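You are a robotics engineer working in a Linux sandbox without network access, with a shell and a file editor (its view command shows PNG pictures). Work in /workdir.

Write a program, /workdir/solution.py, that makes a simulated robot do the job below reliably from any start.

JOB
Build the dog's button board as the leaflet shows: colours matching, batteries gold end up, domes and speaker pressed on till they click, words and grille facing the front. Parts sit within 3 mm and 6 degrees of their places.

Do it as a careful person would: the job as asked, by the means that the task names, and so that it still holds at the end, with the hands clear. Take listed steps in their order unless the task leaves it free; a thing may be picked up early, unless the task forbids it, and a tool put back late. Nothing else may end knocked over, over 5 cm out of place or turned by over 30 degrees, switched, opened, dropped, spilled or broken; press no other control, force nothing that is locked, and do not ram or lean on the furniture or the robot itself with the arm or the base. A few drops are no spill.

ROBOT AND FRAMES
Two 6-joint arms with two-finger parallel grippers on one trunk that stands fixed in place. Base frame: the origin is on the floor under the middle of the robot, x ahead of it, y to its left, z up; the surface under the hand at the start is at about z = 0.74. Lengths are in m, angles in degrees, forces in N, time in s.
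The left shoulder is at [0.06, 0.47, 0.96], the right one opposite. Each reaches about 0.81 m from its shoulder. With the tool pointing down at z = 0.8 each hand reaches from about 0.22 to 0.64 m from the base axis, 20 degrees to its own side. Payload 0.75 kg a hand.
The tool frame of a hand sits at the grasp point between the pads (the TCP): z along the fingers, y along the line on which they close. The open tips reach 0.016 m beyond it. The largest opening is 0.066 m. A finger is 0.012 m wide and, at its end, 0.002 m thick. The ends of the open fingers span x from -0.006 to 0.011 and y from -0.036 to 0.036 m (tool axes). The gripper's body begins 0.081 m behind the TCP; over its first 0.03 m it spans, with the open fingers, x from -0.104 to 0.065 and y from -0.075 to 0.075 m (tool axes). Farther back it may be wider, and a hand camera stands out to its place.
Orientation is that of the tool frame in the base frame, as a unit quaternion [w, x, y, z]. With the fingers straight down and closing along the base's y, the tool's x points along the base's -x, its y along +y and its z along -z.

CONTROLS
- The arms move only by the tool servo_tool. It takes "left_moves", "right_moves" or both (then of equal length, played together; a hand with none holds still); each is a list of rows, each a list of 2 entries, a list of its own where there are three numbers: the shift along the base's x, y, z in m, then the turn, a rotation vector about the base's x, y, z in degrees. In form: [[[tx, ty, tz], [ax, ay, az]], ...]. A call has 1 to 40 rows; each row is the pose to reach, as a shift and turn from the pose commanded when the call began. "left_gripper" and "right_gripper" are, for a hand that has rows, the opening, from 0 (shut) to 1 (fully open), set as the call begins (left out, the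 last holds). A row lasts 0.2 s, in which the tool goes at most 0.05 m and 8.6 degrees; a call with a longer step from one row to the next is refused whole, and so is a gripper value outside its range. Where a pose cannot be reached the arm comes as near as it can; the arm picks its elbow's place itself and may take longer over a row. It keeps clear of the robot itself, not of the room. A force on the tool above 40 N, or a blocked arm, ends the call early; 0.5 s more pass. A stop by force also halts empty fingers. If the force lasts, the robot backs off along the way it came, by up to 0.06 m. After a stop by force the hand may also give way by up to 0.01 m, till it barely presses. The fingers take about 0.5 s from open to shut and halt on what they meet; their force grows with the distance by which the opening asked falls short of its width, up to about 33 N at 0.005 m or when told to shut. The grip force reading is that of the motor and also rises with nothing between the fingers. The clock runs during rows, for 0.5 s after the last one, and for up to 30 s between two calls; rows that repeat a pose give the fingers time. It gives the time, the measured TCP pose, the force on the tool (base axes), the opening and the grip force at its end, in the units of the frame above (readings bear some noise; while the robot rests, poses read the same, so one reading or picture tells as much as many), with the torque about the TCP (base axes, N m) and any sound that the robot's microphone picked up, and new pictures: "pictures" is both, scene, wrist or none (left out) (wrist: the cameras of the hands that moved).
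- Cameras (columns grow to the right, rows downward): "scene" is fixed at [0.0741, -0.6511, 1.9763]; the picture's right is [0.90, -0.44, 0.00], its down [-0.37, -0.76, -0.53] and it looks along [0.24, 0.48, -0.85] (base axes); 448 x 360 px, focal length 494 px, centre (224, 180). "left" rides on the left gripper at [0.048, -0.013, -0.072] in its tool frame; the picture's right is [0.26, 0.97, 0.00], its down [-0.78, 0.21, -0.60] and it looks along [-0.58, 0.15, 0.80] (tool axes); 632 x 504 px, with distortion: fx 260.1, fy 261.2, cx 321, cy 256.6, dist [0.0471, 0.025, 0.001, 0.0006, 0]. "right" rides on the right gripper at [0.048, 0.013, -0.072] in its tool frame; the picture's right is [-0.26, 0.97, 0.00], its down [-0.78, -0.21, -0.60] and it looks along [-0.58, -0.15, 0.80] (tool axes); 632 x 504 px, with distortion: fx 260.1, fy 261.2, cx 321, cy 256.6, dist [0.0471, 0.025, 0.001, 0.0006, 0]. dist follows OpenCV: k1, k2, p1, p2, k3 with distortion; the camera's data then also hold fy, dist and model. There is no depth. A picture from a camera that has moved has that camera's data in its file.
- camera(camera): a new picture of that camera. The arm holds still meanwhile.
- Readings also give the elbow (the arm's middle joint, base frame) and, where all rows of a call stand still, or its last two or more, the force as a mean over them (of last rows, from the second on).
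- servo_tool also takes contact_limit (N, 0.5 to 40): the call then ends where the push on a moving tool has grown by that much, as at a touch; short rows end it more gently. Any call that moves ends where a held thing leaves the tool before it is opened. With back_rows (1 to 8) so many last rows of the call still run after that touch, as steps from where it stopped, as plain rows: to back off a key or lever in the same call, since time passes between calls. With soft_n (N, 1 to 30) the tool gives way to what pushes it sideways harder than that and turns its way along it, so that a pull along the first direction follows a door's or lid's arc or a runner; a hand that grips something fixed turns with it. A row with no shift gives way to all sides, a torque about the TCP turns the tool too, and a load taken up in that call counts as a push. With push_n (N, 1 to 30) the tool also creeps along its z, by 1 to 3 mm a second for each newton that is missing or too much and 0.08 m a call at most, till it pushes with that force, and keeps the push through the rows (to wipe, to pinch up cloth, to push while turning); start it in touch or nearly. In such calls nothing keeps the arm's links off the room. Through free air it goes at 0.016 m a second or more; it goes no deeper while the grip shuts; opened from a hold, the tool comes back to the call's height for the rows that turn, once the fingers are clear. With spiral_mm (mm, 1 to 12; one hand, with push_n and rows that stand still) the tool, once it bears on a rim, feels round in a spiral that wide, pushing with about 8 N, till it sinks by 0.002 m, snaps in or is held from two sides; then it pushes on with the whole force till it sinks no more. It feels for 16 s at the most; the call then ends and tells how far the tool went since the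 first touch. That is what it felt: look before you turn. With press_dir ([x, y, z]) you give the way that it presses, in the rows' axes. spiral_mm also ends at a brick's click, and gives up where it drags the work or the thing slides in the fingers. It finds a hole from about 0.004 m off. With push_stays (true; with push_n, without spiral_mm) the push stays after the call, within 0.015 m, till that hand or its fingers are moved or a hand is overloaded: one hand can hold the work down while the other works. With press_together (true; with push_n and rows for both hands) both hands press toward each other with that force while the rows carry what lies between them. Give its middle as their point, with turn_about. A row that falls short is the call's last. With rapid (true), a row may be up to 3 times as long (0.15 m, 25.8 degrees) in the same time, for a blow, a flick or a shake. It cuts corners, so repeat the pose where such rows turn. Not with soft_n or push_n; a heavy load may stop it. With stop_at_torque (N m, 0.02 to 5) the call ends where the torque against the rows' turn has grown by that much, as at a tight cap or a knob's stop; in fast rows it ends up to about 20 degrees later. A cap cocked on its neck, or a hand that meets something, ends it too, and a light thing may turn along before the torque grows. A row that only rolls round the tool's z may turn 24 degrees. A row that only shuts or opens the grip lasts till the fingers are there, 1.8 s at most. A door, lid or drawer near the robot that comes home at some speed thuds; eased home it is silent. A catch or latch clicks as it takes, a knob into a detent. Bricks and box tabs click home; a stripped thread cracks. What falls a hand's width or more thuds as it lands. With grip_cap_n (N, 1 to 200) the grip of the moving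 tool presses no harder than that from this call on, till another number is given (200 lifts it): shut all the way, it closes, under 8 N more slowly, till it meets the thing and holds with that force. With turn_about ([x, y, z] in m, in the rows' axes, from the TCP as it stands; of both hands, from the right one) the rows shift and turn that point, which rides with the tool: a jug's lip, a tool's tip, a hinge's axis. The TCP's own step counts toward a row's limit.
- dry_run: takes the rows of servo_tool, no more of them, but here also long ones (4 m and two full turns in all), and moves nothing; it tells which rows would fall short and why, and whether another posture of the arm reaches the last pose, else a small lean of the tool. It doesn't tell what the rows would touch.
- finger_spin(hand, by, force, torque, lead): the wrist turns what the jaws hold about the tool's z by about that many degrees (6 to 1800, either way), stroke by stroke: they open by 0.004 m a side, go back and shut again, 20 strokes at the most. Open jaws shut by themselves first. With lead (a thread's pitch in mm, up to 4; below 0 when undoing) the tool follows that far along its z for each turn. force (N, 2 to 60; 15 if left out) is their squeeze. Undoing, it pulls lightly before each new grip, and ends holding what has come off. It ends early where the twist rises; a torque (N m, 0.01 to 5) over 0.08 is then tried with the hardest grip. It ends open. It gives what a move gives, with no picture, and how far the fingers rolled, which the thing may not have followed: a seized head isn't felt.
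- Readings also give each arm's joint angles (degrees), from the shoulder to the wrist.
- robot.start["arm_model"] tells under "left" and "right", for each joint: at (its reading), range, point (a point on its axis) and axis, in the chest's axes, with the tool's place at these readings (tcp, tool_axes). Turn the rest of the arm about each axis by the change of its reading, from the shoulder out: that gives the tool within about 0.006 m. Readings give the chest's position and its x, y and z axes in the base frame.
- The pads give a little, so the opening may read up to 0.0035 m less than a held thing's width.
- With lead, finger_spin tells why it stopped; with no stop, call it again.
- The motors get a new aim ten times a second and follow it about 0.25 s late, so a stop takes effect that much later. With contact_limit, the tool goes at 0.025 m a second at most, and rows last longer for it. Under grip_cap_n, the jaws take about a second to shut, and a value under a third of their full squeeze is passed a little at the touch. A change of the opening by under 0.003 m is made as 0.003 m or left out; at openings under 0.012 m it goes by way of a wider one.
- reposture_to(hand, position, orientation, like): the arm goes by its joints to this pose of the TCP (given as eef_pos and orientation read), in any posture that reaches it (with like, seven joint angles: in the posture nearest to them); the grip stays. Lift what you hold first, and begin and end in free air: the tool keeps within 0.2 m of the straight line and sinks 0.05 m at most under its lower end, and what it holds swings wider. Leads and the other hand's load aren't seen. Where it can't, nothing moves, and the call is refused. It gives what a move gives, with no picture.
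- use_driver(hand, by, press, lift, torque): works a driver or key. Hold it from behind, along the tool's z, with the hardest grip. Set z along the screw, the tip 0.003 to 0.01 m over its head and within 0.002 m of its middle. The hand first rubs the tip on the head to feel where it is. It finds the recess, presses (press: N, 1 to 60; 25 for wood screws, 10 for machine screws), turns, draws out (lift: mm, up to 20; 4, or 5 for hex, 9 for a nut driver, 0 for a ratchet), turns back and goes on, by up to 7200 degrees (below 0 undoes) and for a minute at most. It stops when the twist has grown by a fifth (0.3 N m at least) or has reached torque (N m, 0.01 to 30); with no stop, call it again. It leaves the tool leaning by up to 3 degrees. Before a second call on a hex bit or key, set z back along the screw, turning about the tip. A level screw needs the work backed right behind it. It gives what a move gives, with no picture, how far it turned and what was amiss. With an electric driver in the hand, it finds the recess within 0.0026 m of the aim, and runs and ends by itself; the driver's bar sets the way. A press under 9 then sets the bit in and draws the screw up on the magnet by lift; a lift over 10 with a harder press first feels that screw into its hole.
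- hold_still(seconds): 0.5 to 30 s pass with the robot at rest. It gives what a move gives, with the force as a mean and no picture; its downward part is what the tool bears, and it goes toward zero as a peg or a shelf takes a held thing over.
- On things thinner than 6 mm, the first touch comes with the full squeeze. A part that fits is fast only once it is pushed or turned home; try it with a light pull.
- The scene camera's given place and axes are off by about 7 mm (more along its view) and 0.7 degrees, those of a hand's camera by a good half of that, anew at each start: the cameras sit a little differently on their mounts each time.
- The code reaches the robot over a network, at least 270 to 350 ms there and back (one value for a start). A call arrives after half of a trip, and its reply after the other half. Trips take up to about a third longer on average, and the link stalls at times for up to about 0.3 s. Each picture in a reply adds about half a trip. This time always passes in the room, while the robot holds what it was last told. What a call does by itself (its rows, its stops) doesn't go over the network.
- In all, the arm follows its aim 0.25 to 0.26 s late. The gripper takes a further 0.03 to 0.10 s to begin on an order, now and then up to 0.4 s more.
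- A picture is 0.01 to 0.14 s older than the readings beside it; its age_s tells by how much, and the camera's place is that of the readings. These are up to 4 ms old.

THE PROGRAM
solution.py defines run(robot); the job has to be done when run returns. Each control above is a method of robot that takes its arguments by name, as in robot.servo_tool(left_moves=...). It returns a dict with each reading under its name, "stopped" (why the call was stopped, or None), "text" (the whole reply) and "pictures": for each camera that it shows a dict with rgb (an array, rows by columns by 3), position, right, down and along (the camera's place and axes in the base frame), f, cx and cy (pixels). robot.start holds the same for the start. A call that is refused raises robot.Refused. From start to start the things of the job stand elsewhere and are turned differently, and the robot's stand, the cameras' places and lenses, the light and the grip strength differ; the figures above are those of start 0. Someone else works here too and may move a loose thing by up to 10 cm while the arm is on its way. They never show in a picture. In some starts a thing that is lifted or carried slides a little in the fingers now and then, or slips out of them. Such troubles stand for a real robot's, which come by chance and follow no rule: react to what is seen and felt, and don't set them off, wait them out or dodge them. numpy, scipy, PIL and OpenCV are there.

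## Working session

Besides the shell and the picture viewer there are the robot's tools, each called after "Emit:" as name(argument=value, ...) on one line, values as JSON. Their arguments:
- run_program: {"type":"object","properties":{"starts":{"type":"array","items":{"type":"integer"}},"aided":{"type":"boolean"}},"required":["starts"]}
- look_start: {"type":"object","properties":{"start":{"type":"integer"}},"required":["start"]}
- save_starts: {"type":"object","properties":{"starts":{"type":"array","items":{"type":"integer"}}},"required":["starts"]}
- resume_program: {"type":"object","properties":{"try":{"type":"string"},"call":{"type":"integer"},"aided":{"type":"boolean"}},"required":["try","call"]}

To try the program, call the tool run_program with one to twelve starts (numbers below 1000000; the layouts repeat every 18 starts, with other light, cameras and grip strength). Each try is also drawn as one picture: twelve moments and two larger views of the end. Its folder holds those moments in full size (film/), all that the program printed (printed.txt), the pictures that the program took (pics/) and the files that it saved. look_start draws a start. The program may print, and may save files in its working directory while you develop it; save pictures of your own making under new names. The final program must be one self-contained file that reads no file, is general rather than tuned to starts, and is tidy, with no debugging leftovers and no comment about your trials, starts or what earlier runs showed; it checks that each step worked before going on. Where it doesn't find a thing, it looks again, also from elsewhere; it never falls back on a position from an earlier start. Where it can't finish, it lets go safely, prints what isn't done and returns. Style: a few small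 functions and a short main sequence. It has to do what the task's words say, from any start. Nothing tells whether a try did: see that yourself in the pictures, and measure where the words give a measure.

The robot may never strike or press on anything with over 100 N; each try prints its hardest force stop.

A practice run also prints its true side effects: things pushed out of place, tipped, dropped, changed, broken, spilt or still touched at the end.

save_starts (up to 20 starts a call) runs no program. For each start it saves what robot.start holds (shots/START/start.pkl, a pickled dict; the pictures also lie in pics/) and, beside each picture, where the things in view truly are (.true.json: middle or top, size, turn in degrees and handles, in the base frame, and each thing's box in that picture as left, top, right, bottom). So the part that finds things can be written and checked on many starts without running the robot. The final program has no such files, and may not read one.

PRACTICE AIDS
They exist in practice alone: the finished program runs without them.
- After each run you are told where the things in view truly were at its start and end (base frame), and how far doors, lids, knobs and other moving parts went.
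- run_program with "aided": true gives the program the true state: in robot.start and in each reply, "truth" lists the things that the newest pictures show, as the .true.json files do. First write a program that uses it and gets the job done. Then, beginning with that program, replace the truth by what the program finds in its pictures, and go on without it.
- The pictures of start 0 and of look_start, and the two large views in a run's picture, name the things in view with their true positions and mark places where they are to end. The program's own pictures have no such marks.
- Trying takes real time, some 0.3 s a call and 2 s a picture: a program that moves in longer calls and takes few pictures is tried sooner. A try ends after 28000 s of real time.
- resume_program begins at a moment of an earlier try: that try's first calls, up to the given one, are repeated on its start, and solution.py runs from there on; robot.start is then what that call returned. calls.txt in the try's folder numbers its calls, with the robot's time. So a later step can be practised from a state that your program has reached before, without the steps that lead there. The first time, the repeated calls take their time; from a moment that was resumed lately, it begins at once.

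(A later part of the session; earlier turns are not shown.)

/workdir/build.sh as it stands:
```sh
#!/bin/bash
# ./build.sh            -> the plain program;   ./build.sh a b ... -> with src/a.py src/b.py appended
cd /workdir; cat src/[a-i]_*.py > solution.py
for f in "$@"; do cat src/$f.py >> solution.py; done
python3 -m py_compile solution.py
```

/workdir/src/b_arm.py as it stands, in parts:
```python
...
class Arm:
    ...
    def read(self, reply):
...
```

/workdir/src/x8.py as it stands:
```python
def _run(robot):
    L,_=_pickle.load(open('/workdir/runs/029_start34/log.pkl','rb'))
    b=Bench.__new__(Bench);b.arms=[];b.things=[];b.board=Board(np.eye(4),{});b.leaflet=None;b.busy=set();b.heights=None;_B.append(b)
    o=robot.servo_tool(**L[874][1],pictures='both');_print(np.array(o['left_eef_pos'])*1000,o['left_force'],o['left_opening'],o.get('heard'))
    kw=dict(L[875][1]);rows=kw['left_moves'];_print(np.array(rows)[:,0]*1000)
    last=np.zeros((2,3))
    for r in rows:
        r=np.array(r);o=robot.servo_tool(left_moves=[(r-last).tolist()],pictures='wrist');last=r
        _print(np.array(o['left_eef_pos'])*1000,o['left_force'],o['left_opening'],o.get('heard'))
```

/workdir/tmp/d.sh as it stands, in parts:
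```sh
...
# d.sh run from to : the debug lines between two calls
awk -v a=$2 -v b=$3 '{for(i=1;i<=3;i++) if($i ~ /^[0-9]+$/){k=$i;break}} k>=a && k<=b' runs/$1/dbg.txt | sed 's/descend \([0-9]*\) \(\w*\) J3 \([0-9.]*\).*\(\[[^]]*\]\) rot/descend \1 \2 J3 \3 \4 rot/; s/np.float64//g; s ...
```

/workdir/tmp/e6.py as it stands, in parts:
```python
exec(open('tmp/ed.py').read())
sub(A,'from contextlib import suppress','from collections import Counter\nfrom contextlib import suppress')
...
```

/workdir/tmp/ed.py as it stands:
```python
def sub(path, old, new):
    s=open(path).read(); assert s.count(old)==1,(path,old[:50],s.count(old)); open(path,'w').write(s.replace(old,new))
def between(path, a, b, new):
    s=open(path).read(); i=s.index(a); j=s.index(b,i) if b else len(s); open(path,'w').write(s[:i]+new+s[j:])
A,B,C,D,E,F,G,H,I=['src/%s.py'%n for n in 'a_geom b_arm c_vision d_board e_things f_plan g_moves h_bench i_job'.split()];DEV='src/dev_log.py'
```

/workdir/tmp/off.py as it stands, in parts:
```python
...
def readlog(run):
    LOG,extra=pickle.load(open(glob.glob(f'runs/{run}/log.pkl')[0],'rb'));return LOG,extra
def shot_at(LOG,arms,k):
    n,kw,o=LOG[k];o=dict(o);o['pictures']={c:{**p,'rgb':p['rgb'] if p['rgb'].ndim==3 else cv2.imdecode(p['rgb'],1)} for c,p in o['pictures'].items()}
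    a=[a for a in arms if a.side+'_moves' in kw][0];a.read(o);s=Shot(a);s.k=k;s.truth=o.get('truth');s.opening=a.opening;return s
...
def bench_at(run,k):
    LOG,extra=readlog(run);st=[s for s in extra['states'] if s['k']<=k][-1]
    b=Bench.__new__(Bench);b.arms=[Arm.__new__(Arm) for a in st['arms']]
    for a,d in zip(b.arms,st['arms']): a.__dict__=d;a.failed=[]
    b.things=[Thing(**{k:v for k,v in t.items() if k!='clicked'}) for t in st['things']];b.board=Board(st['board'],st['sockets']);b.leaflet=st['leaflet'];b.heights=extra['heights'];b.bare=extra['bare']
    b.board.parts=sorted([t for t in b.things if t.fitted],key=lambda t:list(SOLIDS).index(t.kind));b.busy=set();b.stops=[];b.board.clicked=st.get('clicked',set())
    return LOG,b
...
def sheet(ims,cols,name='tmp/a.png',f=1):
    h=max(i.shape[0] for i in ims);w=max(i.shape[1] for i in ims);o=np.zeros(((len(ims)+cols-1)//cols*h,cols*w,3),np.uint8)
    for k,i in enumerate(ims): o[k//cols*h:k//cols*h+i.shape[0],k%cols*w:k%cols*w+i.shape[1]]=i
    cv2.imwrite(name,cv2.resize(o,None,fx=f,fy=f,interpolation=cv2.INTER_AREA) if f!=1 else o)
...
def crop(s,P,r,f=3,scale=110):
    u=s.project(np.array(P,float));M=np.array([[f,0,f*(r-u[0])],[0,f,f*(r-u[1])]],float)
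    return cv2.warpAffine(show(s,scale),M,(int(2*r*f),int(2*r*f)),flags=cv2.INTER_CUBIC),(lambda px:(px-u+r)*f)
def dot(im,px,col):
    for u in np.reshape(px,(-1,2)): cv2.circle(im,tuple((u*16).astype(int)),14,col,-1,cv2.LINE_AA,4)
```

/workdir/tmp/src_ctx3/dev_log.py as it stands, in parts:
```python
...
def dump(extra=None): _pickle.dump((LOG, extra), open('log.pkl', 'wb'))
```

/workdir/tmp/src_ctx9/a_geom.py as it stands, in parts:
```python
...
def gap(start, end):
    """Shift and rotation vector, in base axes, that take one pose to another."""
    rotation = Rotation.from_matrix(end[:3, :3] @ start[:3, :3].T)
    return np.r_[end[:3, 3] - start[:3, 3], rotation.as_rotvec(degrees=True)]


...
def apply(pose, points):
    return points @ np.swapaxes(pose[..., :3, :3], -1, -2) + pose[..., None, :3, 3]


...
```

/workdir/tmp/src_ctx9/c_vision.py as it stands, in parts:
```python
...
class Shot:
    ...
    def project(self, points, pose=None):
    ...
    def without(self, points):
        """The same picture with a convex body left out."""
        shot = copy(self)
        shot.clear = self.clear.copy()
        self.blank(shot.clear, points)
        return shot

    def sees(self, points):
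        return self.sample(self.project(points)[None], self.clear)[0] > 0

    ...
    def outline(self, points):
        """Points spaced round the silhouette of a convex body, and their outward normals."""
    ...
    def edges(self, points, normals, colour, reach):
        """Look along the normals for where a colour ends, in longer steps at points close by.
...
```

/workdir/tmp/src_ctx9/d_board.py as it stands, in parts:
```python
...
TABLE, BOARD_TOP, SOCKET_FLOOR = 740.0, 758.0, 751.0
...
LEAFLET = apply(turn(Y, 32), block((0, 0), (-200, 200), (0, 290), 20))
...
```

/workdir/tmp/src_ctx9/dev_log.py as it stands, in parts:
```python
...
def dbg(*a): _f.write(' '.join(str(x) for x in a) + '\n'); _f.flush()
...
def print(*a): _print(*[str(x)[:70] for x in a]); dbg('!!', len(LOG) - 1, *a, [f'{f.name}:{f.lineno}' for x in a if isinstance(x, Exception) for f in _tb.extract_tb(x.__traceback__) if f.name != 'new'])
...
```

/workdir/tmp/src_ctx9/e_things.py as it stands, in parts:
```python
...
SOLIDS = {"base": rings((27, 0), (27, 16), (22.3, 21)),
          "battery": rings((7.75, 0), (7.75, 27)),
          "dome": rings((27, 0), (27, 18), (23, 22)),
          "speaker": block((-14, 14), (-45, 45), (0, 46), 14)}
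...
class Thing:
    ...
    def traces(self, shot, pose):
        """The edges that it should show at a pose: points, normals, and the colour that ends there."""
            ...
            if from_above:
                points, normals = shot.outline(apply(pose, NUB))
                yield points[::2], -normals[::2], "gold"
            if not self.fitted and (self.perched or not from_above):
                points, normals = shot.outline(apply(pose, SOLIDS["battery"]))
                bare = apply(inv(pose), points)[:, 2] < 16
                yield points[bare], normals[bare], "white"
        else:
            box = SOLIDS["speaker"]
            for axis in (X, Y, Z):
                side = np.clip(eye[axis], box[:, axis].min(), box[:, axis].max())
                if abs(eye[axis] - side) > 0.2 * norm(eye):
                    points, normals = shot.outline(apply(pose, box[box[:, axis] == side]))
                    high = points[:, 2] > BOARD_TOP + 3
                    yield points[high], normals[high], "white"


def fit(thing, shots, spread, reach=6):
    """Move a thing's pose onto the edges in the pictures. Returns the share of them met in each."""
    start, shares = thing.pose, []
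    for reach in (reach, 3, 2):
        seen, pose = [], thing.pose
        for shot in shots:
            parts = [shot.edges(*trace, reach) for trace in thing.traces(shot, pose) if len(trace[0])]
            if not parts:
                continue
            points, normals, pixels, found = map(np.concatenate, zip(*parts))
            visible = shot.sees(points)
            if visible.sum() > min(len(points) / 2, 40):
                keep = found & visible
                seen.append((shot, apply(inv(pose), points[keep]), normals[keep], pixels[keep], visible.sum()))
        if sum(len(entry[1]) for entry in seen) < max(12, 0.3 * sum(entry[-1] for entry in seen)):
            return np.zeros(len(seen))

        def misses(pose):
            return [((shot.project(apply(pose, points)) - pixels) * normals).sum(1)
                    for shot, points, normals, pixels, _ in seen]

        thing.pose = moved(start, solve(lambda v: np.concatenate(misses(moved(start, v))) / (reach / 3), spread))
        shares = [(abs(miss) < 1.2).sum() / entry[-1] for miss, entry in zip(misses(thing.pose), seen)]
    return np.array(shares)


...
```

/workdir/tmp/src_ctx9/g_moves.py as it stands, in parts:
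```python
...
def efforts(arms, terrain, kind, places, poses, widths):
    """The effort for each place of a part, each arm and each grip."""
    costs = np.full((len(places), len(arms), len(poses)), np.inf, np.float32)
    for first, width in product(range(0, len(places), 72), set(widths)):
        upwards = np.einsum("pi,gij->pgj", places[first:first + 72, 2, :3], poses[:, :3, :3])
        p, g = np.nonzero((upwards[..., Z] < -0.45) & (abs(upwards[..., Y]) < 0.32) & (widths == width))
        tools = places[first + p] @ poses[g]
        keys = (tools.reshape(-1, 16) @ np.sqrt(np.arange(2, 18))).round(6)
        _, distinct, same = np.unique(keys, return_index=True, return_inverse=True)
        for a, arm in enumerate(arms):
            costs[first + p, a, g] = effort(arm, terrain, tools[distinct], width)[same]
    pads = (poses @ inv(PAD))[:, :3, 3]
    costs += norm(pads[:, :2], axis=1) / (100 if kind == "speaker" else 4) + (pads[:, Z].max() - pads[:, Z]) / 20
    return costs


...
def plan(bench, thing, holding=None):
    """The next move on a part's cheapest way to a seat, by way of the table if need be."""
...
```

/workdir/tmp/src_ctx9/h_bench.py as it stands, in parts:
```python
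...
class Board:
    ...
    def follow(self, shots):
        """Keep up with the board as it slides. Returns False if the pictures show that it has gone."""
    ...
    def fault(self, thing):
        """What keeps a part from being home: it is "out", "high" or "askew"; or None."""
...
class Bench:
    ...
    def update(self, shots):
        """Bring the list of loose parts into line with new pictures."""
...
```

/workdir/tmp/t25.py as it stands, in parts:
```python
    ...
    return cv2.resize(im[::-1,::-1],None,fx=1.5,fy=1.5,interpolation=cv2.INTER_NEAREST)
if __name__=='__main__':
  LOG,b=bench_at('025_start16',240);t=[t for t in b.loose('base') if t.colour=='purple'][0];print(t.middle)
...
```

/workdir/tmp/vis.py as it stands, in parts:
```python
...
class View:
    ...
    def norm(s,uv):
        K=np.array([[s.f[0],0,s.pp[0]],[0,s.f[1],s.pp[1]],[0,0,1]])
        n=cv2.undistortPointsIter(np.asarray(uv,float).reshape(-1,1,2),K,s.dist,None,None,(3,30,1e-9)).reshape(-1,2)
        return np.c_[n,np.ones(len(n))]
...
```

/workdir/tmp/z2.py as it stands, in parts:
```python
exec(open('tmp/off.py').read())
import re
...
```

Emit:
run_program(starts=[34,20,11,22], aided=true)

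```text
start 34: the program ran to its end; ended at 1013 s after 595 calls; force stops 0; side effects: none; picture: runs/032_start34/film.png
truly, at the start (base frame, m): button board middle [0.52, 0.047, 0.749], turned -92.0 degrees; red button base middle [0.598, 0.227, 0.75], turned -90.0 degrees; short battery middle [0.39, 0.259, 0.753], turned -21.0 degrees; yellow button base middle [0.463, 0.306, 0.75], turned 21.0 degrees; short battery middle [0.356, 0.322, 0.753], turned -174.0 degrees; blue button base middle [0.607, 0.336, 0.75], turned -34.0 degrees; short battery middle [0.327, 0.114, 0.753], turned 142.0 degrees; green button base middle [0.513, 0.227, 0.75], turned -90.0 degrees; short battery middle [0.335, -0.105, 0.753], turned -45.0 degrees; orange button base middle [0.403, 0.422, 0.75], turned -68.0 degrees; short battery middle [0.41, 0.201, 0.753], turned -9.0 degrees; purple button base middle [0.758, 0.353, 0.75], turned 80.0 degrees; short battery middle [0.364, -0.291, 0.753], turned 33.0 degrees; red dome middle [0.432, -0.246, 0.751], turned -68.0 degrees; yellow dome middle [0.611, -0.258, 0.751], turned -113.0 degrees; blue dome middle [0.427, -0.134, 0.751], turned -102.0 degrees
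truly, at the end (base frame, m): button board middle [0.495, 0.067, 0.749], turned -88.0 degrees; red button base middle [0.598, 0.227, 0.75], turned -90.0 degrees; short battery middle [0.39, 0.259, 0.753], turned -21.0 degrees; yellow button base middle [0.463, 0.306, 0.75], turned 21.0 degrees; short battery middle [0.356, 0.322, 0.753], turned -174.0 degrees; blue button base middle [0.607, 0.336, 0.75], turned -34.0 degrees; short battery middle [0.327, 0.114, 0.753], turned 142.0 degrees; green button base middle [0.433, 0.142, 0.761], turned -98.0 degrees; short battery middle [0.335, -0.105, 0.753], turned -45.0 degrees; orange button base middle [0.403, 0.422, 0.75], turned -68.0 degrees; short battery middle [0.41, 0.201, 0.753], turned -9.0 degrees; purple button base middle [0.758, 0.353, 0.75], turned 80.0 degrees; short battery middle [0.364, -0.291, 0.753], turned 33.0 degrees; red dome middle [0.432, -0.246, 0.751], turned -68.0 degrees; yellow dome middle [0.611, -0.258, 0.751], turned -113.0 degrees; blue dome middle [0.427, -0.134, 0.751], turned -102.0 degrees
(0, 0) True high [ 0.6  0.3  0.4  0.8 -1.3  0.7]
(1.5, 1.5) True high [ 0.7  0.4  0.1  0.8 -0.8  0.9]
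(-1.5, -1.5) True high [ 0.6  0.6 -0.1  1.5 -1.3  1. ]
(1.5, -1.5) True high [ 0.2  0.2 -0.   1.  -0.7  0.8]
(-1.5, 1.5) True high [ 0.1  0.4  0.1  0.9 -0.6  0.5]
(0, 2.2) True high [ 0.4  0.2 -0.3  0.9 -0.7  0.5]
(0, -2.2) True high [-0.1  0.4  0.2  0.7 -0.6  0.4]
(2.2, 0) True high [ 0.3  0.1 -0.3  0.8 -0.6  0.6]
(-2.2, 0) True high [ 0.5  0.6 -0.1  1.1 -0.8  1. ]
(0, 0) True high [-1.1  0.5  1.3  1.3 -0.5  0.9]
fitted [1, 0, 0, 1] calls 596

start 20: the program ran to its end; ended at 1299 s after 724 calls; force stops 0; side effects: none; picture: runs/032_start20/film.png
truly, at the start (base frame, m): button board middle [0.501, 0.083, 0.749], turned -91.0 degrees; red button base middle [0.591, 0.268, 0.75], turned -88.0 degrees; short battery middle [0.317, 0.314, 0.753], turned 93.0 degrees; yellow button base middle [0.407, 0.283, 0.75], turned 134.0 degrees; short battery middle [0.559, 0.428, 0.753], turned 106.0 degrees; blue button base middle [0.768, 0.365, 0.75], turned 60.0 degrees; short battery middle [0.313, 0.145, 0.753], turned 177.0 degrees; green button base middle [0.493, 0.263, 0.75], turned -83.0 degrees; short battery middle [0.303, 0.078, 0.753], turned -134.0 degrees; orange button base middle [0.595, 0.355, 0.75], turned 132.0 degrees; short battery middle [0.377, -0.199, 0.753], turned 3.0 degrees; purple button base middle [0.398, 0.402, 0.75], turned -166.0 degrees; short battery middle [0.319, -0.239, 0.753], turned -137.0 degrees; red dome middle [0.436, -0.183, 0.751], turned -70.0 degrees; yellow dome middle [0.621, -0.2, 0.751], turned -104.0 degrees; blue dome middle [0.428, -0.097, 0.751], turned -80.0 degrees
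truly, at the end (base frame, m): button board middle [0.489, 0.093, 0.749], turned -87.0 degrees; red button base middle [0.591, 0.268, 0.75], turned -88.0 degrees; yellow button base middle [0.407, 0.283, 0.75], turned 134.0 degrees; short battery middle [0.559, 0.428, 0.753], turned 106.0 degrees; blue button base middle [0.768, 0.365, 0.75], turned 60.0 degrees; short battery middle [0.313, 0.145, 0.753], turned 177.0 degrees; green button base middle [0.425, 0.168, 0.761], turned -90.0 degrees; orange button base middle [0.595, 0.355, 0.75], turned 132.0 degrees; short battery middle [0.377, -0.199, 0.753], turned 3.0 degrees; purple button base middle [0.398, 0.402, 0.75], turned -166.0 degrees; short battery middle [0.319, -0.239, 0.753], turned -137.0 degrees; red dome middle [0.436, -0.183, 0.751], turned -70.0 degrees; yellow dome middle [0.621, -0.2, 0.751], turned -104.0 degrees; blue dome middle [0.428, -0.097, 0.751], turned -80.0 degrees; green dome middle [0.534, -0.195, 0.751], turned -78.0 degrees; orange dome middle [0.509, -0.093, 0.751], turned -101.0 degrees
(0, 0) False out [-206.8 -232.8   34.1   37.6 -103.9 -103.6]
the white speaker is not in its seat
the white speaker is not in its seat
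the white speaker is not in its seat
the white speaker is not in its seat
(-1.5, 1.5) True high [ 1.4  0.6  0.9  1.9 -3.3  1.4]
the white speaker is not in its seat
the white speaker is not in its seat
(2.2, 0) True high [ 1.1  0.6 -0.1  1.6 -2.1  0.7]
the white speaker is not in its seat
(0, 0) True high [ 0.7  0.4  0.7  0.3 -2.1  0.3]
fitted [1, 0, 0, 1] calls 725

start 11: the program ran to its end; ended at 1130 s after 629 calls; force stops 0; side effects: none; picture: runs/032_start11/film.png
truly, at the start (base frame, m): button board middle [0.466, -0.005, 0.749], turned -89.0 degrees; red button base middle [0.52, 0.201, 0.75], turned -97.0 degrees; short battery middle [0.311, 0.231, 0.753], turned 154.0 degrees; yellow button base middle [0.436, 0.225, 0.75], turned -83.0 degrees; short battery middle [0.309, 0.175, 0.753], turned 123.0 degrees; blue button base middle [0.559, 0.291, 0.75], turned 102.0 degrees; short battery middle [0.262, -0.123, 0.753], turned 126.0 degrees; green button base middle [0.648, 0.279, 0.75], turned -107.0 degrees; short battery middle [0.357, 0.151, 0.753], turned -102.0 degrees; orange button base middle [0.47, 0.349, 0.75], turned 88.0 degrees; short battery middle [0.253, -0.264, 0.753], turned -83.0 degrees; purple button base middle [0.364, 0.353, 0.75], turned 84.0 degrees; short battery middle [0.27, 0.035, 0.753], turned 82.0 degrees; red dome middle [0.372, -0.293, 0.751], turned -79.0 degrees; yellow dome middle [0.619, -0.307, 0.751], turned -108.0 degrees; blue dome middle [0.374, -0.209, 0.751], turned 7.0 degrees
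truly, at the end (base frame, m): button board middle [0.454, -0.014, 0.749], turned -93.0 degrees; red button base middle [0.52, 0.201, 0.75], turned -97.0 degrees; short battery middle [0.311, 0.231, 0.753], turned 154.0 degrees; yellow button base middle [0.436, 0.225, 0.75], turned -83.0 degrees; short battery middle [0.309, 0.175, 0.753], turned 123.0 degrees; blue button base middle [0.559, 0.291, 0.75], turned 102.0 degrees; short battery middle [0.262, -0.123, 0.753], turned 126.0 degrees; green button base middle [0.648, 0.279, 0.75], turned -107.0 degrees; short battery middle [0.357, 0.151, 0.753], turned -102.0 degrees; orange button base middle [0.47, 0.349, 0.75], turned 88.0 degrees; purple button base middle [0.392, -0.088, 0.761], turned -78.0 degrees; short battery middle [0.27, 0.035, 0.753], turned 82.0 degrees; red dome middle [0.372, -0.293, 0.751], turned -79.0 degrees; yellow dome middle [0.619, -0.307, 0.751], turned -108.0 degrees; blue dome middle [0.374, -0.209, 0.751], turned 7.0 degrees; green dome middle [0.488, -0.318, 0.751], turned -36.0 degrees
(0, 0) True high [-1.1 -1.3  1.7  0.2 -0.5 -0.2]
(1.5, 1.5) True high [ 0.1  0.1  0.3  0.6 -0.7  0.4]
the white speaker is not in its seat
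(-1.5, -1.5) False out [-231.4 -337.4  -10.7    0.     0.   120.9]
(1.5, -1.5) True high [-0.2 -0.   0.3  0.4 -0.6 -0.1]
(-1.5, 1.5) True high [-0.4 -0.7  0.4  1.6 -0.6  0.5]
(0, 2.2) True high [-0.5 -0.8  1.1 -0.  -0.9 -0.1]
(0, -2.2) True high [-0.  -0.   0.1  0.5 -0.8 -0. ]
(2.2, 0) True high [-0.3 -0.   0.2  0.6 -0.7  0.1]
(-2.2, 0) True high [ 0.1  0.1  0.2  0.2 -0.9 -0.1]
(0, 0) True high [ 0.3 -0.3  0.5 -0.3 -1.1  0.1]
fitted [1, 0, 0, 1] calls 630

start 22: the program ran to its end; ended at 714 s after 366 calls; force stops 0; side effects: none; picture: runs/032_start22/film.png
truly, at the start (base frame, m): button board middle [0.57, 0.09, 0.749], turned -90.0 degrees; red button base middle [0.649, 0.306, 0.75], turned -81.0 degrees; short battery middle [0.359, 0.004, 0.753], turned -69.0 degrees; yellow button base middle [0.457, 0.412, 0.75], turned -82.0 degrees; short battery middle [0.622, 0.391, 0.753], turned 49.0 degrees; blue button base middle [0.54, 0.294, 0.75], turned -134.0 degrees; short battery middle [0.47, 0.251, 0.753], turned -18.0 degrees; green button base middle [0.454, 0.332, 0.75], turned 12.0 degrees; short battery middle [0.359, -0.177, 0.753], turned 64.0 degrees; orange button base middle [0.554, 0.424, 0.75], turned 42.0 degrees; short battery middle [0.361, -0.085, 0.753], turned 78.0 degrees; purple button base middle [0.736, 0.412, 0.75], turned -12.0 degrees; short battery middle [0.384, 0.253, 0.753], turned -90.0 degrees; red dome middle [0.45, -0.22, 0.751], turned -51.0 degrees; yellow dome middle [0.662, -0.219, 0.751], turned -109.0 degrees; blue dome middle [0.484, -0.083, 0.751], turned -91.0 degrees
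truly, at the end (base frame, m): button board middle [0.546, 0.108, 0.749], turned -87.0 degrees; red button base middle [0.649, 0.306, 0.75], turned -81.0 degrees; yellow button base middle [0.457, 0.412, 0.75], turned -82.0 degrees; short battery middle [0.622, 0.391, 0.753], turned 49.0 degrees; blue button base middle [0.54, 0.294, 0.75], turned -134.0 degrees; short battery middle [0.47, 0.251, 0.753], turned -18.0 degrees; green button base middle [0.482, 0.183, 0.761], turned -6.0 degrees; short battery middle [0.359, -0.177, 0.753], turned 64.0 degrees; orange button base middle [0.554, 0.424, 0.75], turned 42.0 degrees; purple button base middle [0.736, 0.412, 0.75], turned -12.0 degrees; short battery middle [0.384, 0.253, 0.753], turned -90.0 degrees; red dome middle [0.45, -0.22, 0.751], turned -51.0 degrees; blue dome middle [0.484, -0.083, 0.751], turned -91.0 degrees; green dome middle [0.573, -0.188, 0.751], turned -73.0 degrees; orange dome middle [0.563, -0.097, 0.751], turned -105.0 degrees; purple dome middle [0.648, -0.097, 0.751], turned -115.0 degrees
(0, 0) True high [ 0.1  0.5  1.6  1.5 -0.7  1.1]
(1.5, 1.5) True high [-0.5  0.7  2.6  1.9 -1.4  0.9]
(-1.5, -1.5) True high [-1.5  1.6  3.1  1.6 -1.1  0.8]
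the white speaker is not in its seat
fitted [1, 0, 0, 0] calls 367
```

```bash
cd /workdir && for s in 20 22 11; do echo "== $s"; grep "ERR\|speaker.*\[\|push\|!!\|update" runs/032_start$s/dbg.txt | awk '/ERR/{p=1} p' | grep -v "^ *fit.*speaker \[[0-9. ]*\] \[.*XX" | sed 's/  */ /g; s/white speaker//; s/np.float64//g; s/array//g' | grep "ERR\|PUT\|RIM\|measure\|!!\|update\|fit [0-9]*  \[[0-9.]* [0-9. ]*\]" | cut -c1-150 | head -48; done
```

```text
== 20
ERR (0, 0)
 PUT 184  (0,) [-0.4 -2.7 -0. ] [0.5 0.4 0.6]
 fit 191  [100. 52.] [ 0.9 0.3 0.8 0.5 -2. -0.1]
 measure 191  True [ 0.9 0.3 0.8 0.5 -2. -0.1] out 
 fit 199  [76. 14. 42. 63.] [ 0.3 0.9 1.4 1.3 -1.6 0.4]
 measure 199  False [-0. 0.7 0.8 0.5 -2. -0.2] out 
!! 199 the  is not in its seat ['fit_all:1632', 'advance:1573', 't2:1794', 'transfer:1521', 'verify:1474', 'examine:1466']
 update 210 4 [6, 6, 6, 1] [] cpu 75
ERR (1.5, 1.5)
 PUT 244  (0,) [-3.2 -2.1 -1.1] [-1.6 1.4 -1. ]
 fit 251  [67. 45.] [ 0.1 -0. 1.7 1.4 -0.8 0.4]
 measure 251  False [ 5. -1.7 4.3 -3. -8. 0.7] out 
 fit 259  [71. 28. 51. 81.] [ 1. 0.3 1. 1.3 -2.1 0.7]
 measure 259  False [ 4. -0.9 4.3 -3. -8. 0.5] out 
!! 259 the  is not in its seat ['fit_all:1632', 'advance:1573', 't2:1794', 'transfer:1521', 'verify:1474', 'examine:1466']
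 update 270 4 [6, 6, 6, 1] [('', ([572.9, 85.3, 774.7]), (0.99))] cpu 79
ERR (-1.5, -1.5)
 PUT 301  (0,) [-4.2 3.8 0.4] [-1.2 1.6 0.3]
 fit 308  [78. 48.] [-0.8 1.1 2.6 2.1 -1. 1.2]
 measure 308  False [ 1.4 -5. 4.3 -3. -8. -0.3] out 
 fit 316  [71. 36. 41. 84.] [ 0.4 0.5 1.4 1.4 -1.9 1.1]
 measure 316  False [ 0.8 -4.8 4.3 -3. -8. -0.4] out 
!! 316 the  is not in its seat ['fit_all:1632', 'advance:1573', 't2:1794', 'transfer:1521', 'verify:1474', 'examine:1466']
 update 327 4 [6, 6, 6, 1] [('', ([570.1, 87.3, 774.8]), (1.0))] cpu 83
ERR (1.5, -1.5)
 PUT 360  (0,) [-2.1 0.5 -1. ] [-0. -0.1 0. ]
 fit 367  [86. 76.] [ 2.5 -0.5 -0.6 -1.5 -4.5 0.3]
 measure 367  True [ 2.5 -0.5 -0.6 -1.5 -4.5 0.3] out 
 fit 375  [72. 33. 56. 82.] [ 0.1 0.8 1. 1.9 -1.6 0.5]
 measure 375  False [ 1.2 -0.1 -0.6 -1.5 -4.5 0.1] out 
!! 375 the  is not in its seat ['fit_all:1632', 'advance:1573', 't2:1794', 'transfer:1521', 'verify:1474', 'examine:1466']
 update 386 4 [6, 6, 6, 1] [('', ([568.8, 89.1, 774.5]), (1.0))] cpu 87
ERR (-1.5, 1.5)
 PUT 418  (0,) [-0.1 -2.1 0.7] [-0.3 -0.2 0.5]
 fit 425  [100. 52.] [ 1.2 0.3 0.7 0.7 -2.5 0.5]
 measure 425  True [ 1.2 0.3 0.7 0.7 -2.5 0.5] out 
 fit 433  [66. 53. 79. 67.] [ 1.4 0.6 0.9 1.9 -3.3 1.4]
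 measure 433  True [ 1.4 0.6 0.9 1.9 -3.3 1.4] out 
ERR (0, 2.2)
 PUT 463  (0,) [-1.5 -4.1 0.6] [-0.6 0.3 0.7]
 fit 470  [100. 63.] [ 1.8 0.6 0.5 0.8 -3.4 0.4]
 measure 470  True [ 1.8 0.6 0.5 0.8 -3.4 0.4] out 
 fit 478  [61. 47. 52. 58.] [ 1.5 0.7 -0.2 2. -2.6 1.1]
 measure 478  False [ 0.9 1.4 0.5 0.8 -3.4 0.3] out 
!! 478 the  is not in its seat ['fit_all:1632', 'advance:1573', 't2:1794', 'transfer:1521', 'verify:1474', 'examine:1466']
 update 489 4 [6, 6, 6, 1] [('', ([563.8, 94.1, 774.6]), (1.0))] cpu 92
ERR (0, -2.2)
 PUT 522  (0,) [-2.1 -0.8 -1.3] [-0. 0.2 0.7]
== 22
ERR (0, 0)
 PUT 170  (0,) [-4.7 2.2 1.4] [-1.1 1.6 0.3]
 fit 177  [58. 97.] [-0.7 -0.6 3.2 0.5 -0.6 0.4]
 measure 177  True [-0.7 -0.6 3.2 0.5 -0.6 0.4] out 
 fit 185  [90. 97. 97. 60.] [ 0.1 0.5 1.6 1.5 -0.7 1.1]
 measure 185  True [ 0.1 0.5 1.6 1.5 -0.7 1.1] out 
ERR (1.5, 1.5)
 PUT 215  (0,) [-2.5 -1.2 -4. ] [-0.1 0.6 0.7]
 fit 222  [100. 66.] [ 1. -0.9 -0.3 -1.4 -2.7 0.4]
 measure 222  True [ 1. -0.9 -0.3 -1.4 -2.7 0.4] out 
 fit 230  [74. 85. 32. 81.] [-0.5 0.7 2.6 1.9 -1.4 0.9]
 measure 230  True [-0.5 0.7 2.6 1.9 -1.4 0.9] out 
ERR (-1.5, -1.5)
 PUT 260  (0,) [-1. 1.9 0.5] [-0.2 -0.4 0.9]
 fit 267  [96. 70.] [ 2. -0.3 0.1 -0.7 -4.1 0.3]
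 measure 267  True [ 2. -0.3 0.1 -0.7 -4.1 0.3] out 
 fit 275  [72. 81. 39. 80.] [-1.5 1.6 3.1 1.6 -1.1 0.8]
 measure 275  True [-1.5 1.6 3.1 1.6 -1.1 0.8] out 
ERR (1.5, -1.5)
 PUT 308  (0,) [0.5 2.3 0.1] [ 0.1 -1.5 -0.5]
 fit 315  [39. 65.] [ 0.3 0.7 -11.7 0.1 -1.7 -2.5]
 measure 315  False [ 2. 0. 4.3 3.5 -7.8 0. ] out 
 fit 323  [0. 0. 0. 0.] [-0.5 -0.5 3.2 -1.1 -5.1 -1.4]
 measure 323  False [-0.2 1. 4.3 3.5 -7.8 -0.1] out 
!! 323 the  is not in its seat ['fit_all:1632', 'advance:1573', 't2:1794', 'transfer:1521', 'verify:1474', 'examine:1466']
 update 334 4 [6, 6, 6, 1] [('', ([617.4, 116.9, 776.2]), (0.94))] cpu 85
 update 344 4 [6, 6, 6, 1] [('', ([618.2, 116.3, 776.3]), (0.93))] cpu 88
 update 354 4 [6, 6, 6, 1] [('', ([615.6, 117.9, 777.6]), (0.94))] cpu 92
 update 364 4 [6, 6, 6, 1] [('', ([615. , 117.6, 777.4]), (0.95))] cpu 95
== 11
ERR (0, 0)
 PUT 147  (0,) [-4.3 -1.9 -0.9] [ 0.9 1.6 -0.2]
 fit 154  [100. 54.] [ 0.5 0.1 0.7 -0.2 -0.8 0. ]
 measure 154  True [ 0.5 0.1 0.7 -0.2 -0.8 0. ] out 
 fit 162  [76. 80. 23.] [-1.1 -1.3 1.7 0.2 -0.5 -0.2]
 measure 162  True [-1.1 -1.3 1.7 0.2 -0.5 -0.2] out 
ERR (1.5, 1.5)
 PUT 192  (0,) [-2.1 2.1 -3.4] [-0.3 -0.1 -0.3]
 fit 199  [70. 47.] [ 1.1 -1.6 2.9 -1.7 -4.5 -1.6]
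 measure 199  False [ 3. -0.3 4.3 -3. -8. -0.2] out 
 fit 207  [79. 82. 95.] [ 0.1 0.1 0.3 0.6 -0.7 0.4]
 measure 207  True [ 0.1 0.1 0.3 0.6 -0.7 0.4] out 
ERR (-1.5, -1.5)
 PUT 237  (0,) [1.1 2.8 2.1] [ 0.4 -0.7 -0.3]
 fit 244  [74. 55.] [-1. -1.5 2. -1.5 -0.9 -0.8]
 measure 244  False [ 0.1 -3.3 4.3 -3.1 -8. -0.2] out 
 fit 252  [58. 58. 46.] [ 0. -1.9 2.2 -1.5 -2.9 0.2]
 measure 252  False [-0.1 -3.6 4.3 -3.1 -8. -0.3] out 
!! 252 the  is not in its seat ['fit_all:1632', 'advance:1573', 't2:1794', 'transfer:1521', 'verify:1474', 'examine:1466']
 update 263 4 [6, 6, 6, 1] [('', ([535.1, -9.2, 773.9]), (1.0))] cpu 70
 PUT 293  (0,) [-0.4 -0.3 -1.7] [-0. 0.1 0.2]
ERR (1.5, -1.5)
 PUT 330  (0,) [-0.7 3.9 -0.4] [ 0.3 -0.6 -0.1]
 fit 337  [100. 66.] [ 0.8 -0. 0.5 0.3 -1.5 -0. ]
 measure 337  True [ 0.8 -0. 0.5 0.3 -1.5 -0. ] out 
 fit 345  [83. 99. 84.] [-0.2 -0. 0.3 0.4 -0.6 -0.1]
 measure 345  True [-0.2 -0. 0.3 0.4 -0.6 -0.1] out 
ERR (-1.5, 1.5)
 PUT 376  (0,) [ 0.4 1.1 -0.9] [-0.1 -0.7 -0.4]
 fit 383  [51. 54.] [ 0.3 -2. 3.1 -2.2 -3.9 -1.5]
 measure 383  False [-0.2 -0.3 4.3 -3.2 -7.9 -0.1] out 
 fit 391  [70. 72. 85.] [-0.4 -0.7 0.4 1.6 -0.6 0.5]
 measure 391  True [-0.4 -0.7 0.4 1.6 -0.6 0.5] out 
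ERR (0, 2.2)
 PUT 421  (0,) [-0.7 0.4 -2.2] [-0.2 -0.5 -0.4]
 fit 428  [100. 66.] [ 0.5 -0.1 0.7 0.2 -1.3 0.2]
 measure 428  True [ 0.5 -0.1 0.7 0.2 -1.3 0.2] out 
 fit 436  [78. 71. 91.] [-0.5 -0.8 1.1 -0. -0.9 -0.1]
 measure 436  True [-0.5 -0.8 1.1 -0. -0.9 -0.1] out 
ERR (0, -2.2)
 PUT 467  (0,) [0.5 3.3 1.7] [ 0.6 -0.5 -0.4]
 fit 474  [100. 49.] [ 0.2 -0.5 0.7 -0.4 -0.9 -0.1]
 measure 474  True [ 0.2 -0.5 0.7 -0.4 -0.9 -0.1] out 
 fit 482  [ 81. 100. 94. 93.] [-0. -0. 0.1 0.5 -0.8 -0. ]
 measure 482  True [-0. -0. 0.1 0.5 -0.8 -0. ] out 
ERR (2.2, 0)
 PUT 512  (0,) [-1.9 2.9 -2.8] [-0.2 -0.2 -0.2]
 fit 519  [100. 62.] [ 0. -0.2 0.5 -0.1 -0.7 -0. ]
```

```bash
cd /workdir && cat > tmp/z3.py <<'E'
exec(open('tmp/off.py').read())
def draw(run,ks,pose=None):
    LOG,b=bench_at(run,ks[0]);sp=[t for t in b.things if t.kind=='speaker'][0]
    shots=[shot_at(LOG,b.arms,k) for k in ks]
    b.board.follow(shots)
    t=replace(sp,pose=b.board.slot,fitted=True);sh=fit(t,shots,(1,1,3,3,3,2),10);print(run,ks,np.round(sh*100),gap(b.board.slot,t.pose))
    ims=[]
    for s in shots:
        r=max(40,int(260*62/norm(s.pose[:3,3]-t.middle)));f=140/r
        im,to=crop(s,t.middle,r,f,scale=100)
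        for tr in t.traces(s,t.pose):
            if not len(tr[0]): continue
            p,n,px,found=s.edges(*tr,2);vis=s.sees(p);ok=found&(abs(((s.project(p)-px)*n).sum(1))<1.2)
            dot(im,to(s.project(p[vis&ok])),(0,200,0));dot(im,to(s.project(p[vis&~ok])),(0,0,255))
        ims.append(im)
    return ims
if __name__=='__main__':
    ims=draw('032_start20',[189,191,193,195,197,199])+draw('032_start22',[313,315,317,319,321,323])+draw('029_start34',[877,879])+draw('028_start34',[879,881])+draw('032_start11',[197,199])
    sheet(ims,6,f=0.88)
E
python3 tmp/z3.py
```

```text
032_start20 [189, 191, 193, 195, 197, 199] [98. 63. 77. 27. 42. 63.] [ 0.8  0.9  1.5  1.2 -2.8  0.2]
032_start22 [313, 315, 317, 319, 321, 323] [38. 24. 15. 34. 19. 22.] [-2.5  0.2  1.1 -0.  -2.6 -2.5]
029_start34 [877, 879] [14. 69.] [ 0.1 -0.2 -1.9  0.2  0.4 -1.3]
028_start34 [879, 881] [28. 86.] [ 2.9 -1.1  3.8 -0.6 -3.6  4.3]
032_start11 [197, 199] [64. 83.] [ 1.2 -1.   2.  -1.9 -5.2 -1.3]
```

View /workdir/tmp/a.png

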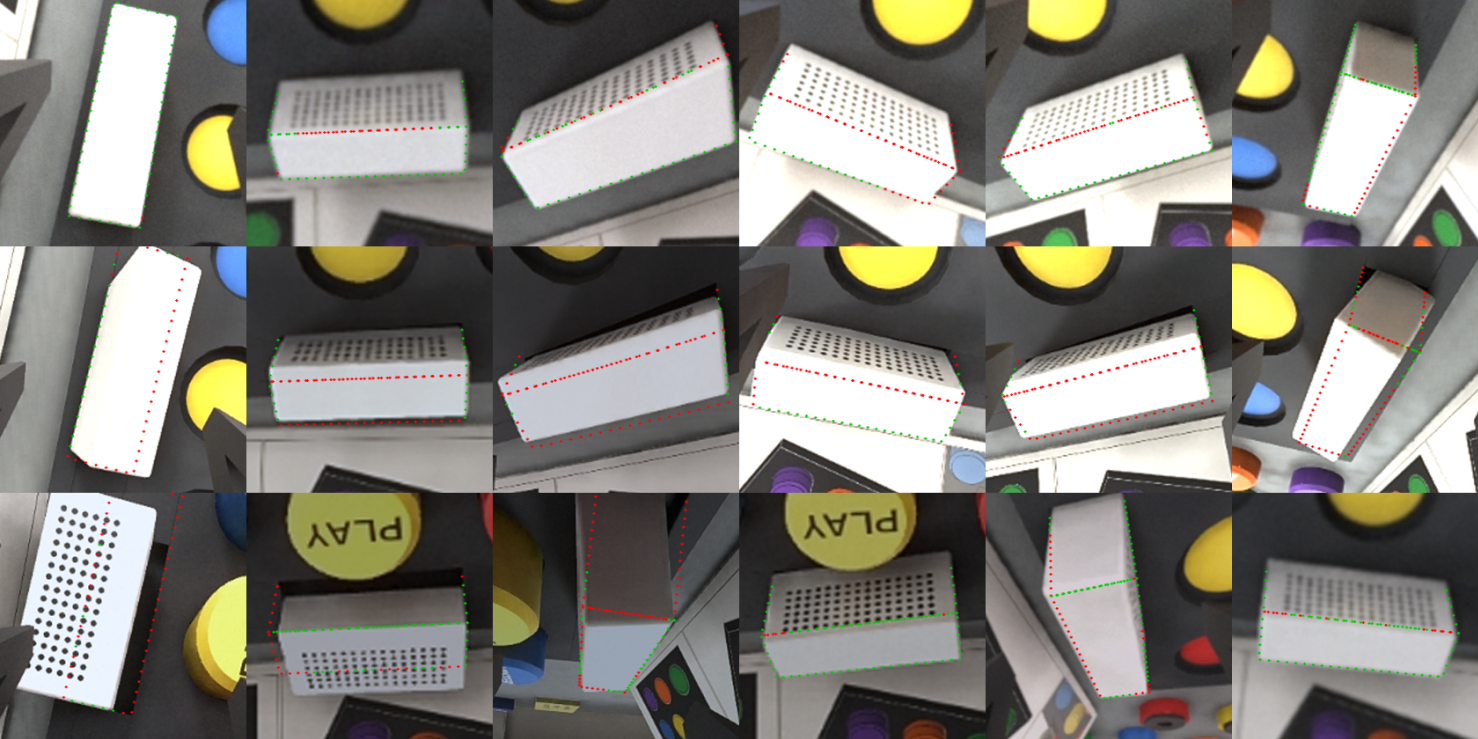

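```bash
cd /workdir && cat > tmp/z4.py <<'E'
exec(open('tmp/off.py').read())
import re
old=Thing.traces
def sil(self,shot,pose):
    if self.kind!='speaker': yield from old(self,shot,pose);return
    p,n=shot.outline(apply(pose,SOLIDS['speaker']));h=p[:,2]>BOARD_TOP+3
    yield p[h],n[h],'white'
out=[]
for d in sorted(glob.glob('runs/02[7-9]_*')+glob.glob('runs/032_*')):
    run=d[5:];L=open(d+'/dbg.txt').read().split('\n')
    if not glob.glob(d+'/log.pkl'): continue
    ms=[(int(l.split()[1]),L[i-1]) for i,l in enumerate(L) if re.match(r'\s+measure \d+ white speaker',l)]
    if not ms: continue
    LOG,extra=readlog(run);globals()['readlog_']=readlog
    rl=readlog;readlog=lambda r:(LOG,extra)
    last=0
    for k,l in ms:
        _,b=bench_at(run,k-1);sp=Thing('speaker','white',np.eye(4))
        ks=[j for j in range(max(k-7,last+1),k+1) if LOG[j][2].get('pictures')];last=k
        if not ks: continue
        shots=[shot_at(LOG,b.arms,j) for j in ks]
        shots=[s.without(apply(b.leaflet,LEAFLET)) if i or len(ks)>2 else s for i,s in enumerate(shots)]
        b.board.follow([s.without(apply(b.board.slot,1.1*SOLIDS['speaker'])) for s in shots]);R=[]
        for f in (old,sil):
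            Thing.traces=f
            t=replace(sp,pose=b.board.slot,fitted=True);sh=fit(t,shots,(1,1,3,3,3,2),10);R.append((np.round(sh*100).astype(int),gap(b.board.slot,t.pose)))
        Thing.traces=old;out.append((run,k,R))
    readlog=rl
pickle.dump(out,open('tmp/z4.pkl','wb'))
for run,k,R in out:
    m=[np.median(r[0]) if len(r[0]) else 0 for r in R]
    if min(m)<72: print(run,k,*R[0],'|',*R[1])
for v in (0,1):
    G=np.array([R[v][1] for run,k,R in out if len(R[v][0]) and np.median(R[v][0])>70 and '34' not in run[4:]]);print(len(G),len(out),G.mean(0),G.std(0),abs(G).max(0))
E
python3 tmp/z4.py | sed 's/  */ /g'
```

```text
027_start6 935 [66 54] [ 1.2 0.8 2.4 1.9 -3.1 1.5] | [100] [ 0.2 -0.6 1. 0.6 0.1 0.3]
027_start8 878 [89 35] [ 0.8 -0.6 0.4 1.2 -0.8 -0. ] | [100] [ 0.2 -0.6 0.5 0.5 0.1 0.3]
028_start34 881 [25 79] [ 2.5 -1.4 3.5 -0.9 -2.9 4.1] | [60] [-1. -0.4 2.8 -4.8 3.3 2.1]
028_start34 903 [48 84] [ 0.2 -0.8 5.4 -0. -2.7 3.5] | [80] [-0.4 -1. 3.1 -1.6 2.8 2. ]
028_start34 925 [47 87] [ 2.5 -0.4 5.9 0.6 -5.9 2.7] | [64] [ 0.4 -0.5 3.3 -0.9 2.8 1.1]
028_start34 933 [65 69 26] [ 0.1 -1. 4. -1. -1.9 1.7] | [62] [-0.1 -0.3 4.2 -0.3 5.1 2.3]
028_start34 955 [67 74] [ 0.3 0.3 -0.7 -0.7 -0.3 -2.5] | [48] [-0.3 -0.6 -0.3 -1.2 -1. 1.6]
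028_start34 960 [72] [-0.1 -0.5 -1.8 0.9 0.5 -1. ] | [58] [ 1. -0.2 9.4 1.7 5.7 0.1]
029_start34 879 [18 84] [ 0.1 -0. -1.6 0.2 0.2 -1.3] | [0] [ 0. -0.1 -0.1 0.1 0.1 1.3]
029_start34 901 [42 0] [ 0.4 0.9 -1. -2. 0.4 3.6] | [0] [0. 0. 0. 0. 0. 0.]
029_start34 909 [0 0 0 0] [0.1 0.7 2.6 1.4 1.9 1.1] | [0 0] [0. 0. 0. 0. 0. 0.]
032_start11 199 [69 47] [ 1.1 -1.6 2.9 -1.7 -4.5 -1.6] | [100] [-0.4 0.3 1. -0.4 -0.3 0.2]
032_start11 244 [74 56] [-1. -1.5 2. -1.5 -0.9 -0.8] | [100] [-0.9 0.3 0.6 -0.3 -0.1 -0.2]
032_start11 252 [58 52 51] [ 0. -1.8 2.1 -1.5 -3.1 0.5] | [100] [-0.5 0.2 0.4 -0.4 -0.1 -0.4]
032_start11 383 [51 54] [ 0.3 -2. 3.1 -2.2 -3.9 -1.5] | [100] [-0.8 0.6 0.8 -0.2 -0. -0.3]
032_start11 629 [84 52] [ 0.1 -0.6 -0.5 -0. -1.2 0.1] | [100] [-0.1 0.1 -1. -0.4 -0.1 -0.4]
032_start20 199 [76 14 42 62] [ 0.3 0.8 1.4 1.3 -1.6 0.4] | [92 91] [-0.2 -0.2 0.4 -0.8 0.4 0. ]
032_start20 251 [67 45] [ 0.1 -0. 1.7 1.3 -0.8 0.4] | [100] [-0.3 -0.7 1.2 0.7 0.1 0.2]
032_start20 259 [71 28 51 81] [ 1. 0.3 1. 1.3 -2.1 0.7] | [100 100] [ 0. -0.6 0.4 -0.8 0.1 -0.1]
032_start20 308 [78 47] [-0.9 1.1 2.6 2.1 -1. 1.2] | [100] [-0.8 -0.9 0.9 0.8 0.1 0.7]
032_start20 316 [70 36 41 84] [ 0.4 0.5 1.4 1.4 -1.9 1.1] | [100 100] [-0.5 -0.7 0.5 -0.6 0.4 0.3]
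032_start20 375 [72 33 56 82] [ 0.1 0.8 1. 1.9 -1.7 0.5] | [ 89 100 100] [-0.9 0.1 0.6 -0.1 0.5 0.2]
032_start20 433 [68 54 80 66] [ 1.3 0.6 0.9 1.9 -3.2 1.4] | [100 100 100 100] [-0.3 -0.1 0.3 -0.2 0.1 0.4]
032_start20 478 [61 47 52 56] [ 1.5 0.7 -0.1 2. -2.7 1. ] | [ 25 97 100 77] [-0.3 0. -0.2 -0.4 0.9 0.3]
032_start20 537 [68 41 22 59] [ 0.9 0.9 -1. 2.3 -1.4 1.1] | [81 63 81 69] [ 0. -0.5 -0.9 -2.4 0.8 -0. ]
032_start20 594 [69 69 44 66] [ 1. 0.6 -0.1 1.6 -2. 0.7] | [ 86 100 100 94] [-0.7 0. 0.2 -0.3 0.8 0.2]
032_start20 631 [72 62] [ 0.6 -0.1 1. -0.2 -2.4 -0.3] | [ 95 100] [-0.7 0.4 1.6 0.5 -0.9 0.4]
032_start20 639 [59 85 50 32] [ 2.9 1.3 1.5 2.5 -7.2 1.3] | [ 47 100 97 87] [-0.7 -0.1 0.1 -1.1 0.8 -0.5]
032_start20 724 [78 62] [ 1.3 -0.4 -1.1 -0.5 -1.5 -0.4] | [100 100] [ 0.9 -0.4 -1.1 -0.4 -0.7 -0.1]
032_start22 230 [74 85 31 81] [-0.5 0.7 2.6 1.8 -1.4 0.8] | [49 67 97] [-1.1 0.5 2.8 0.6 -0.4 0.6]
032_start22 315 [39 65] [ 0.4 0.8 -11.6 0. -1.8 -2.5] | [46] [-0.1 -0.1 3.1 -0.1 -3.9 -2.5]
032_start22 323 [0 0 0 0] [-0.5 -0.4 3.2 -1.1 -5.1 -1.4] | [19 40 53] [-1.2 -0.3 -3. -1.4 -0.5 -1. ]
032_start34 174 [78 98] [-0.4 -0.4 1.5 0.5 -0.8 0.4] | [71] [-1. -0.4 3.1 2.2 1.3 0.7]
81 132 [ 0.6 0. -0.2 0.2 -0.7 0.1] [0.9 0.5 1.3 0.6 1.3 0.5] [3.2 1.6 3.3 1.8 6.9 1.4]
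100 132 [ 0. -0.1 -0.1 -0. 0.2 0.1] [0.5 0.4 1.2 0.5 0.9 0.4] [1.6 0.9 3.1 2.4 2.3 1.2]
```

```bash
cd /workdir && python3 - <<'E'
exec(open('tmp/ed.py').read())
between(E,'''        else:
            box = SOLIDS["speaker"]''','def fit(thing','''        else:
            box = SOLIDS["speaker"]
            sides = np.clip(eye, box.min(0), box.max(0))
            faces = [box[box[:, axis] == sides[axis]] for axis in np.flatnonzero(abs(eye - sides) > 0.2 * norm(eye))]
            for body in [box] if self.fitted else faces:
                points, normals = shot.outline(apply(pose, body))
                high = points[:, 2] > BOARD_TOP + 3
                yield points[high], normals[high], "white"


''')
sub(G,'''    for first, width in product(range(0, len(places), 72), set(widths)):
''','''    roll = 0.42 if kind == "speaker" else 0.32
    for first, width in product(range(0, len(places), 72), set(widths)):
''')
sub(G,'(abs(upwards[..., Y]) < 0.32)','(abs(upwards[..., Y]) < roll)')
E
cat > tmp/z5.py <<'E'
exec(open('tmp/off.py').read())
LOG,b=bench_at('032_start22',400)
shots=[shot_at(LOG,b.arms,k) for k in range(324,335) if LOG[k][2].get('pictures')]
b.things=[t for t in b.things if t.kind!='speaker'];b.update(shots)
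sp=[t for t in b.things if t.kind=='speaker'][0];print(gap(b.board.slot,sp.pose),sp.known,b.board.fault(sp))
sp.known=True
m=plan(b,sp);print(m.cost,m.final,m.arm.side,m.width,(sp.pose@m.grip)[:3])
E
python3 tmp/z5.py
```

```text
[  5.2   0.3   3.2 -29.6  -3.2 176. ] False out
8.294843 False left 28.0 [[  0.    0.9   0.3 611.2]
 [  1.    0.   -0.1 131. ]
 [ -0.1   0.3  -0.9 792.1]]
```

```bash
cd /workdir && ./build.sh dev_log
```

```text
(no output)
```

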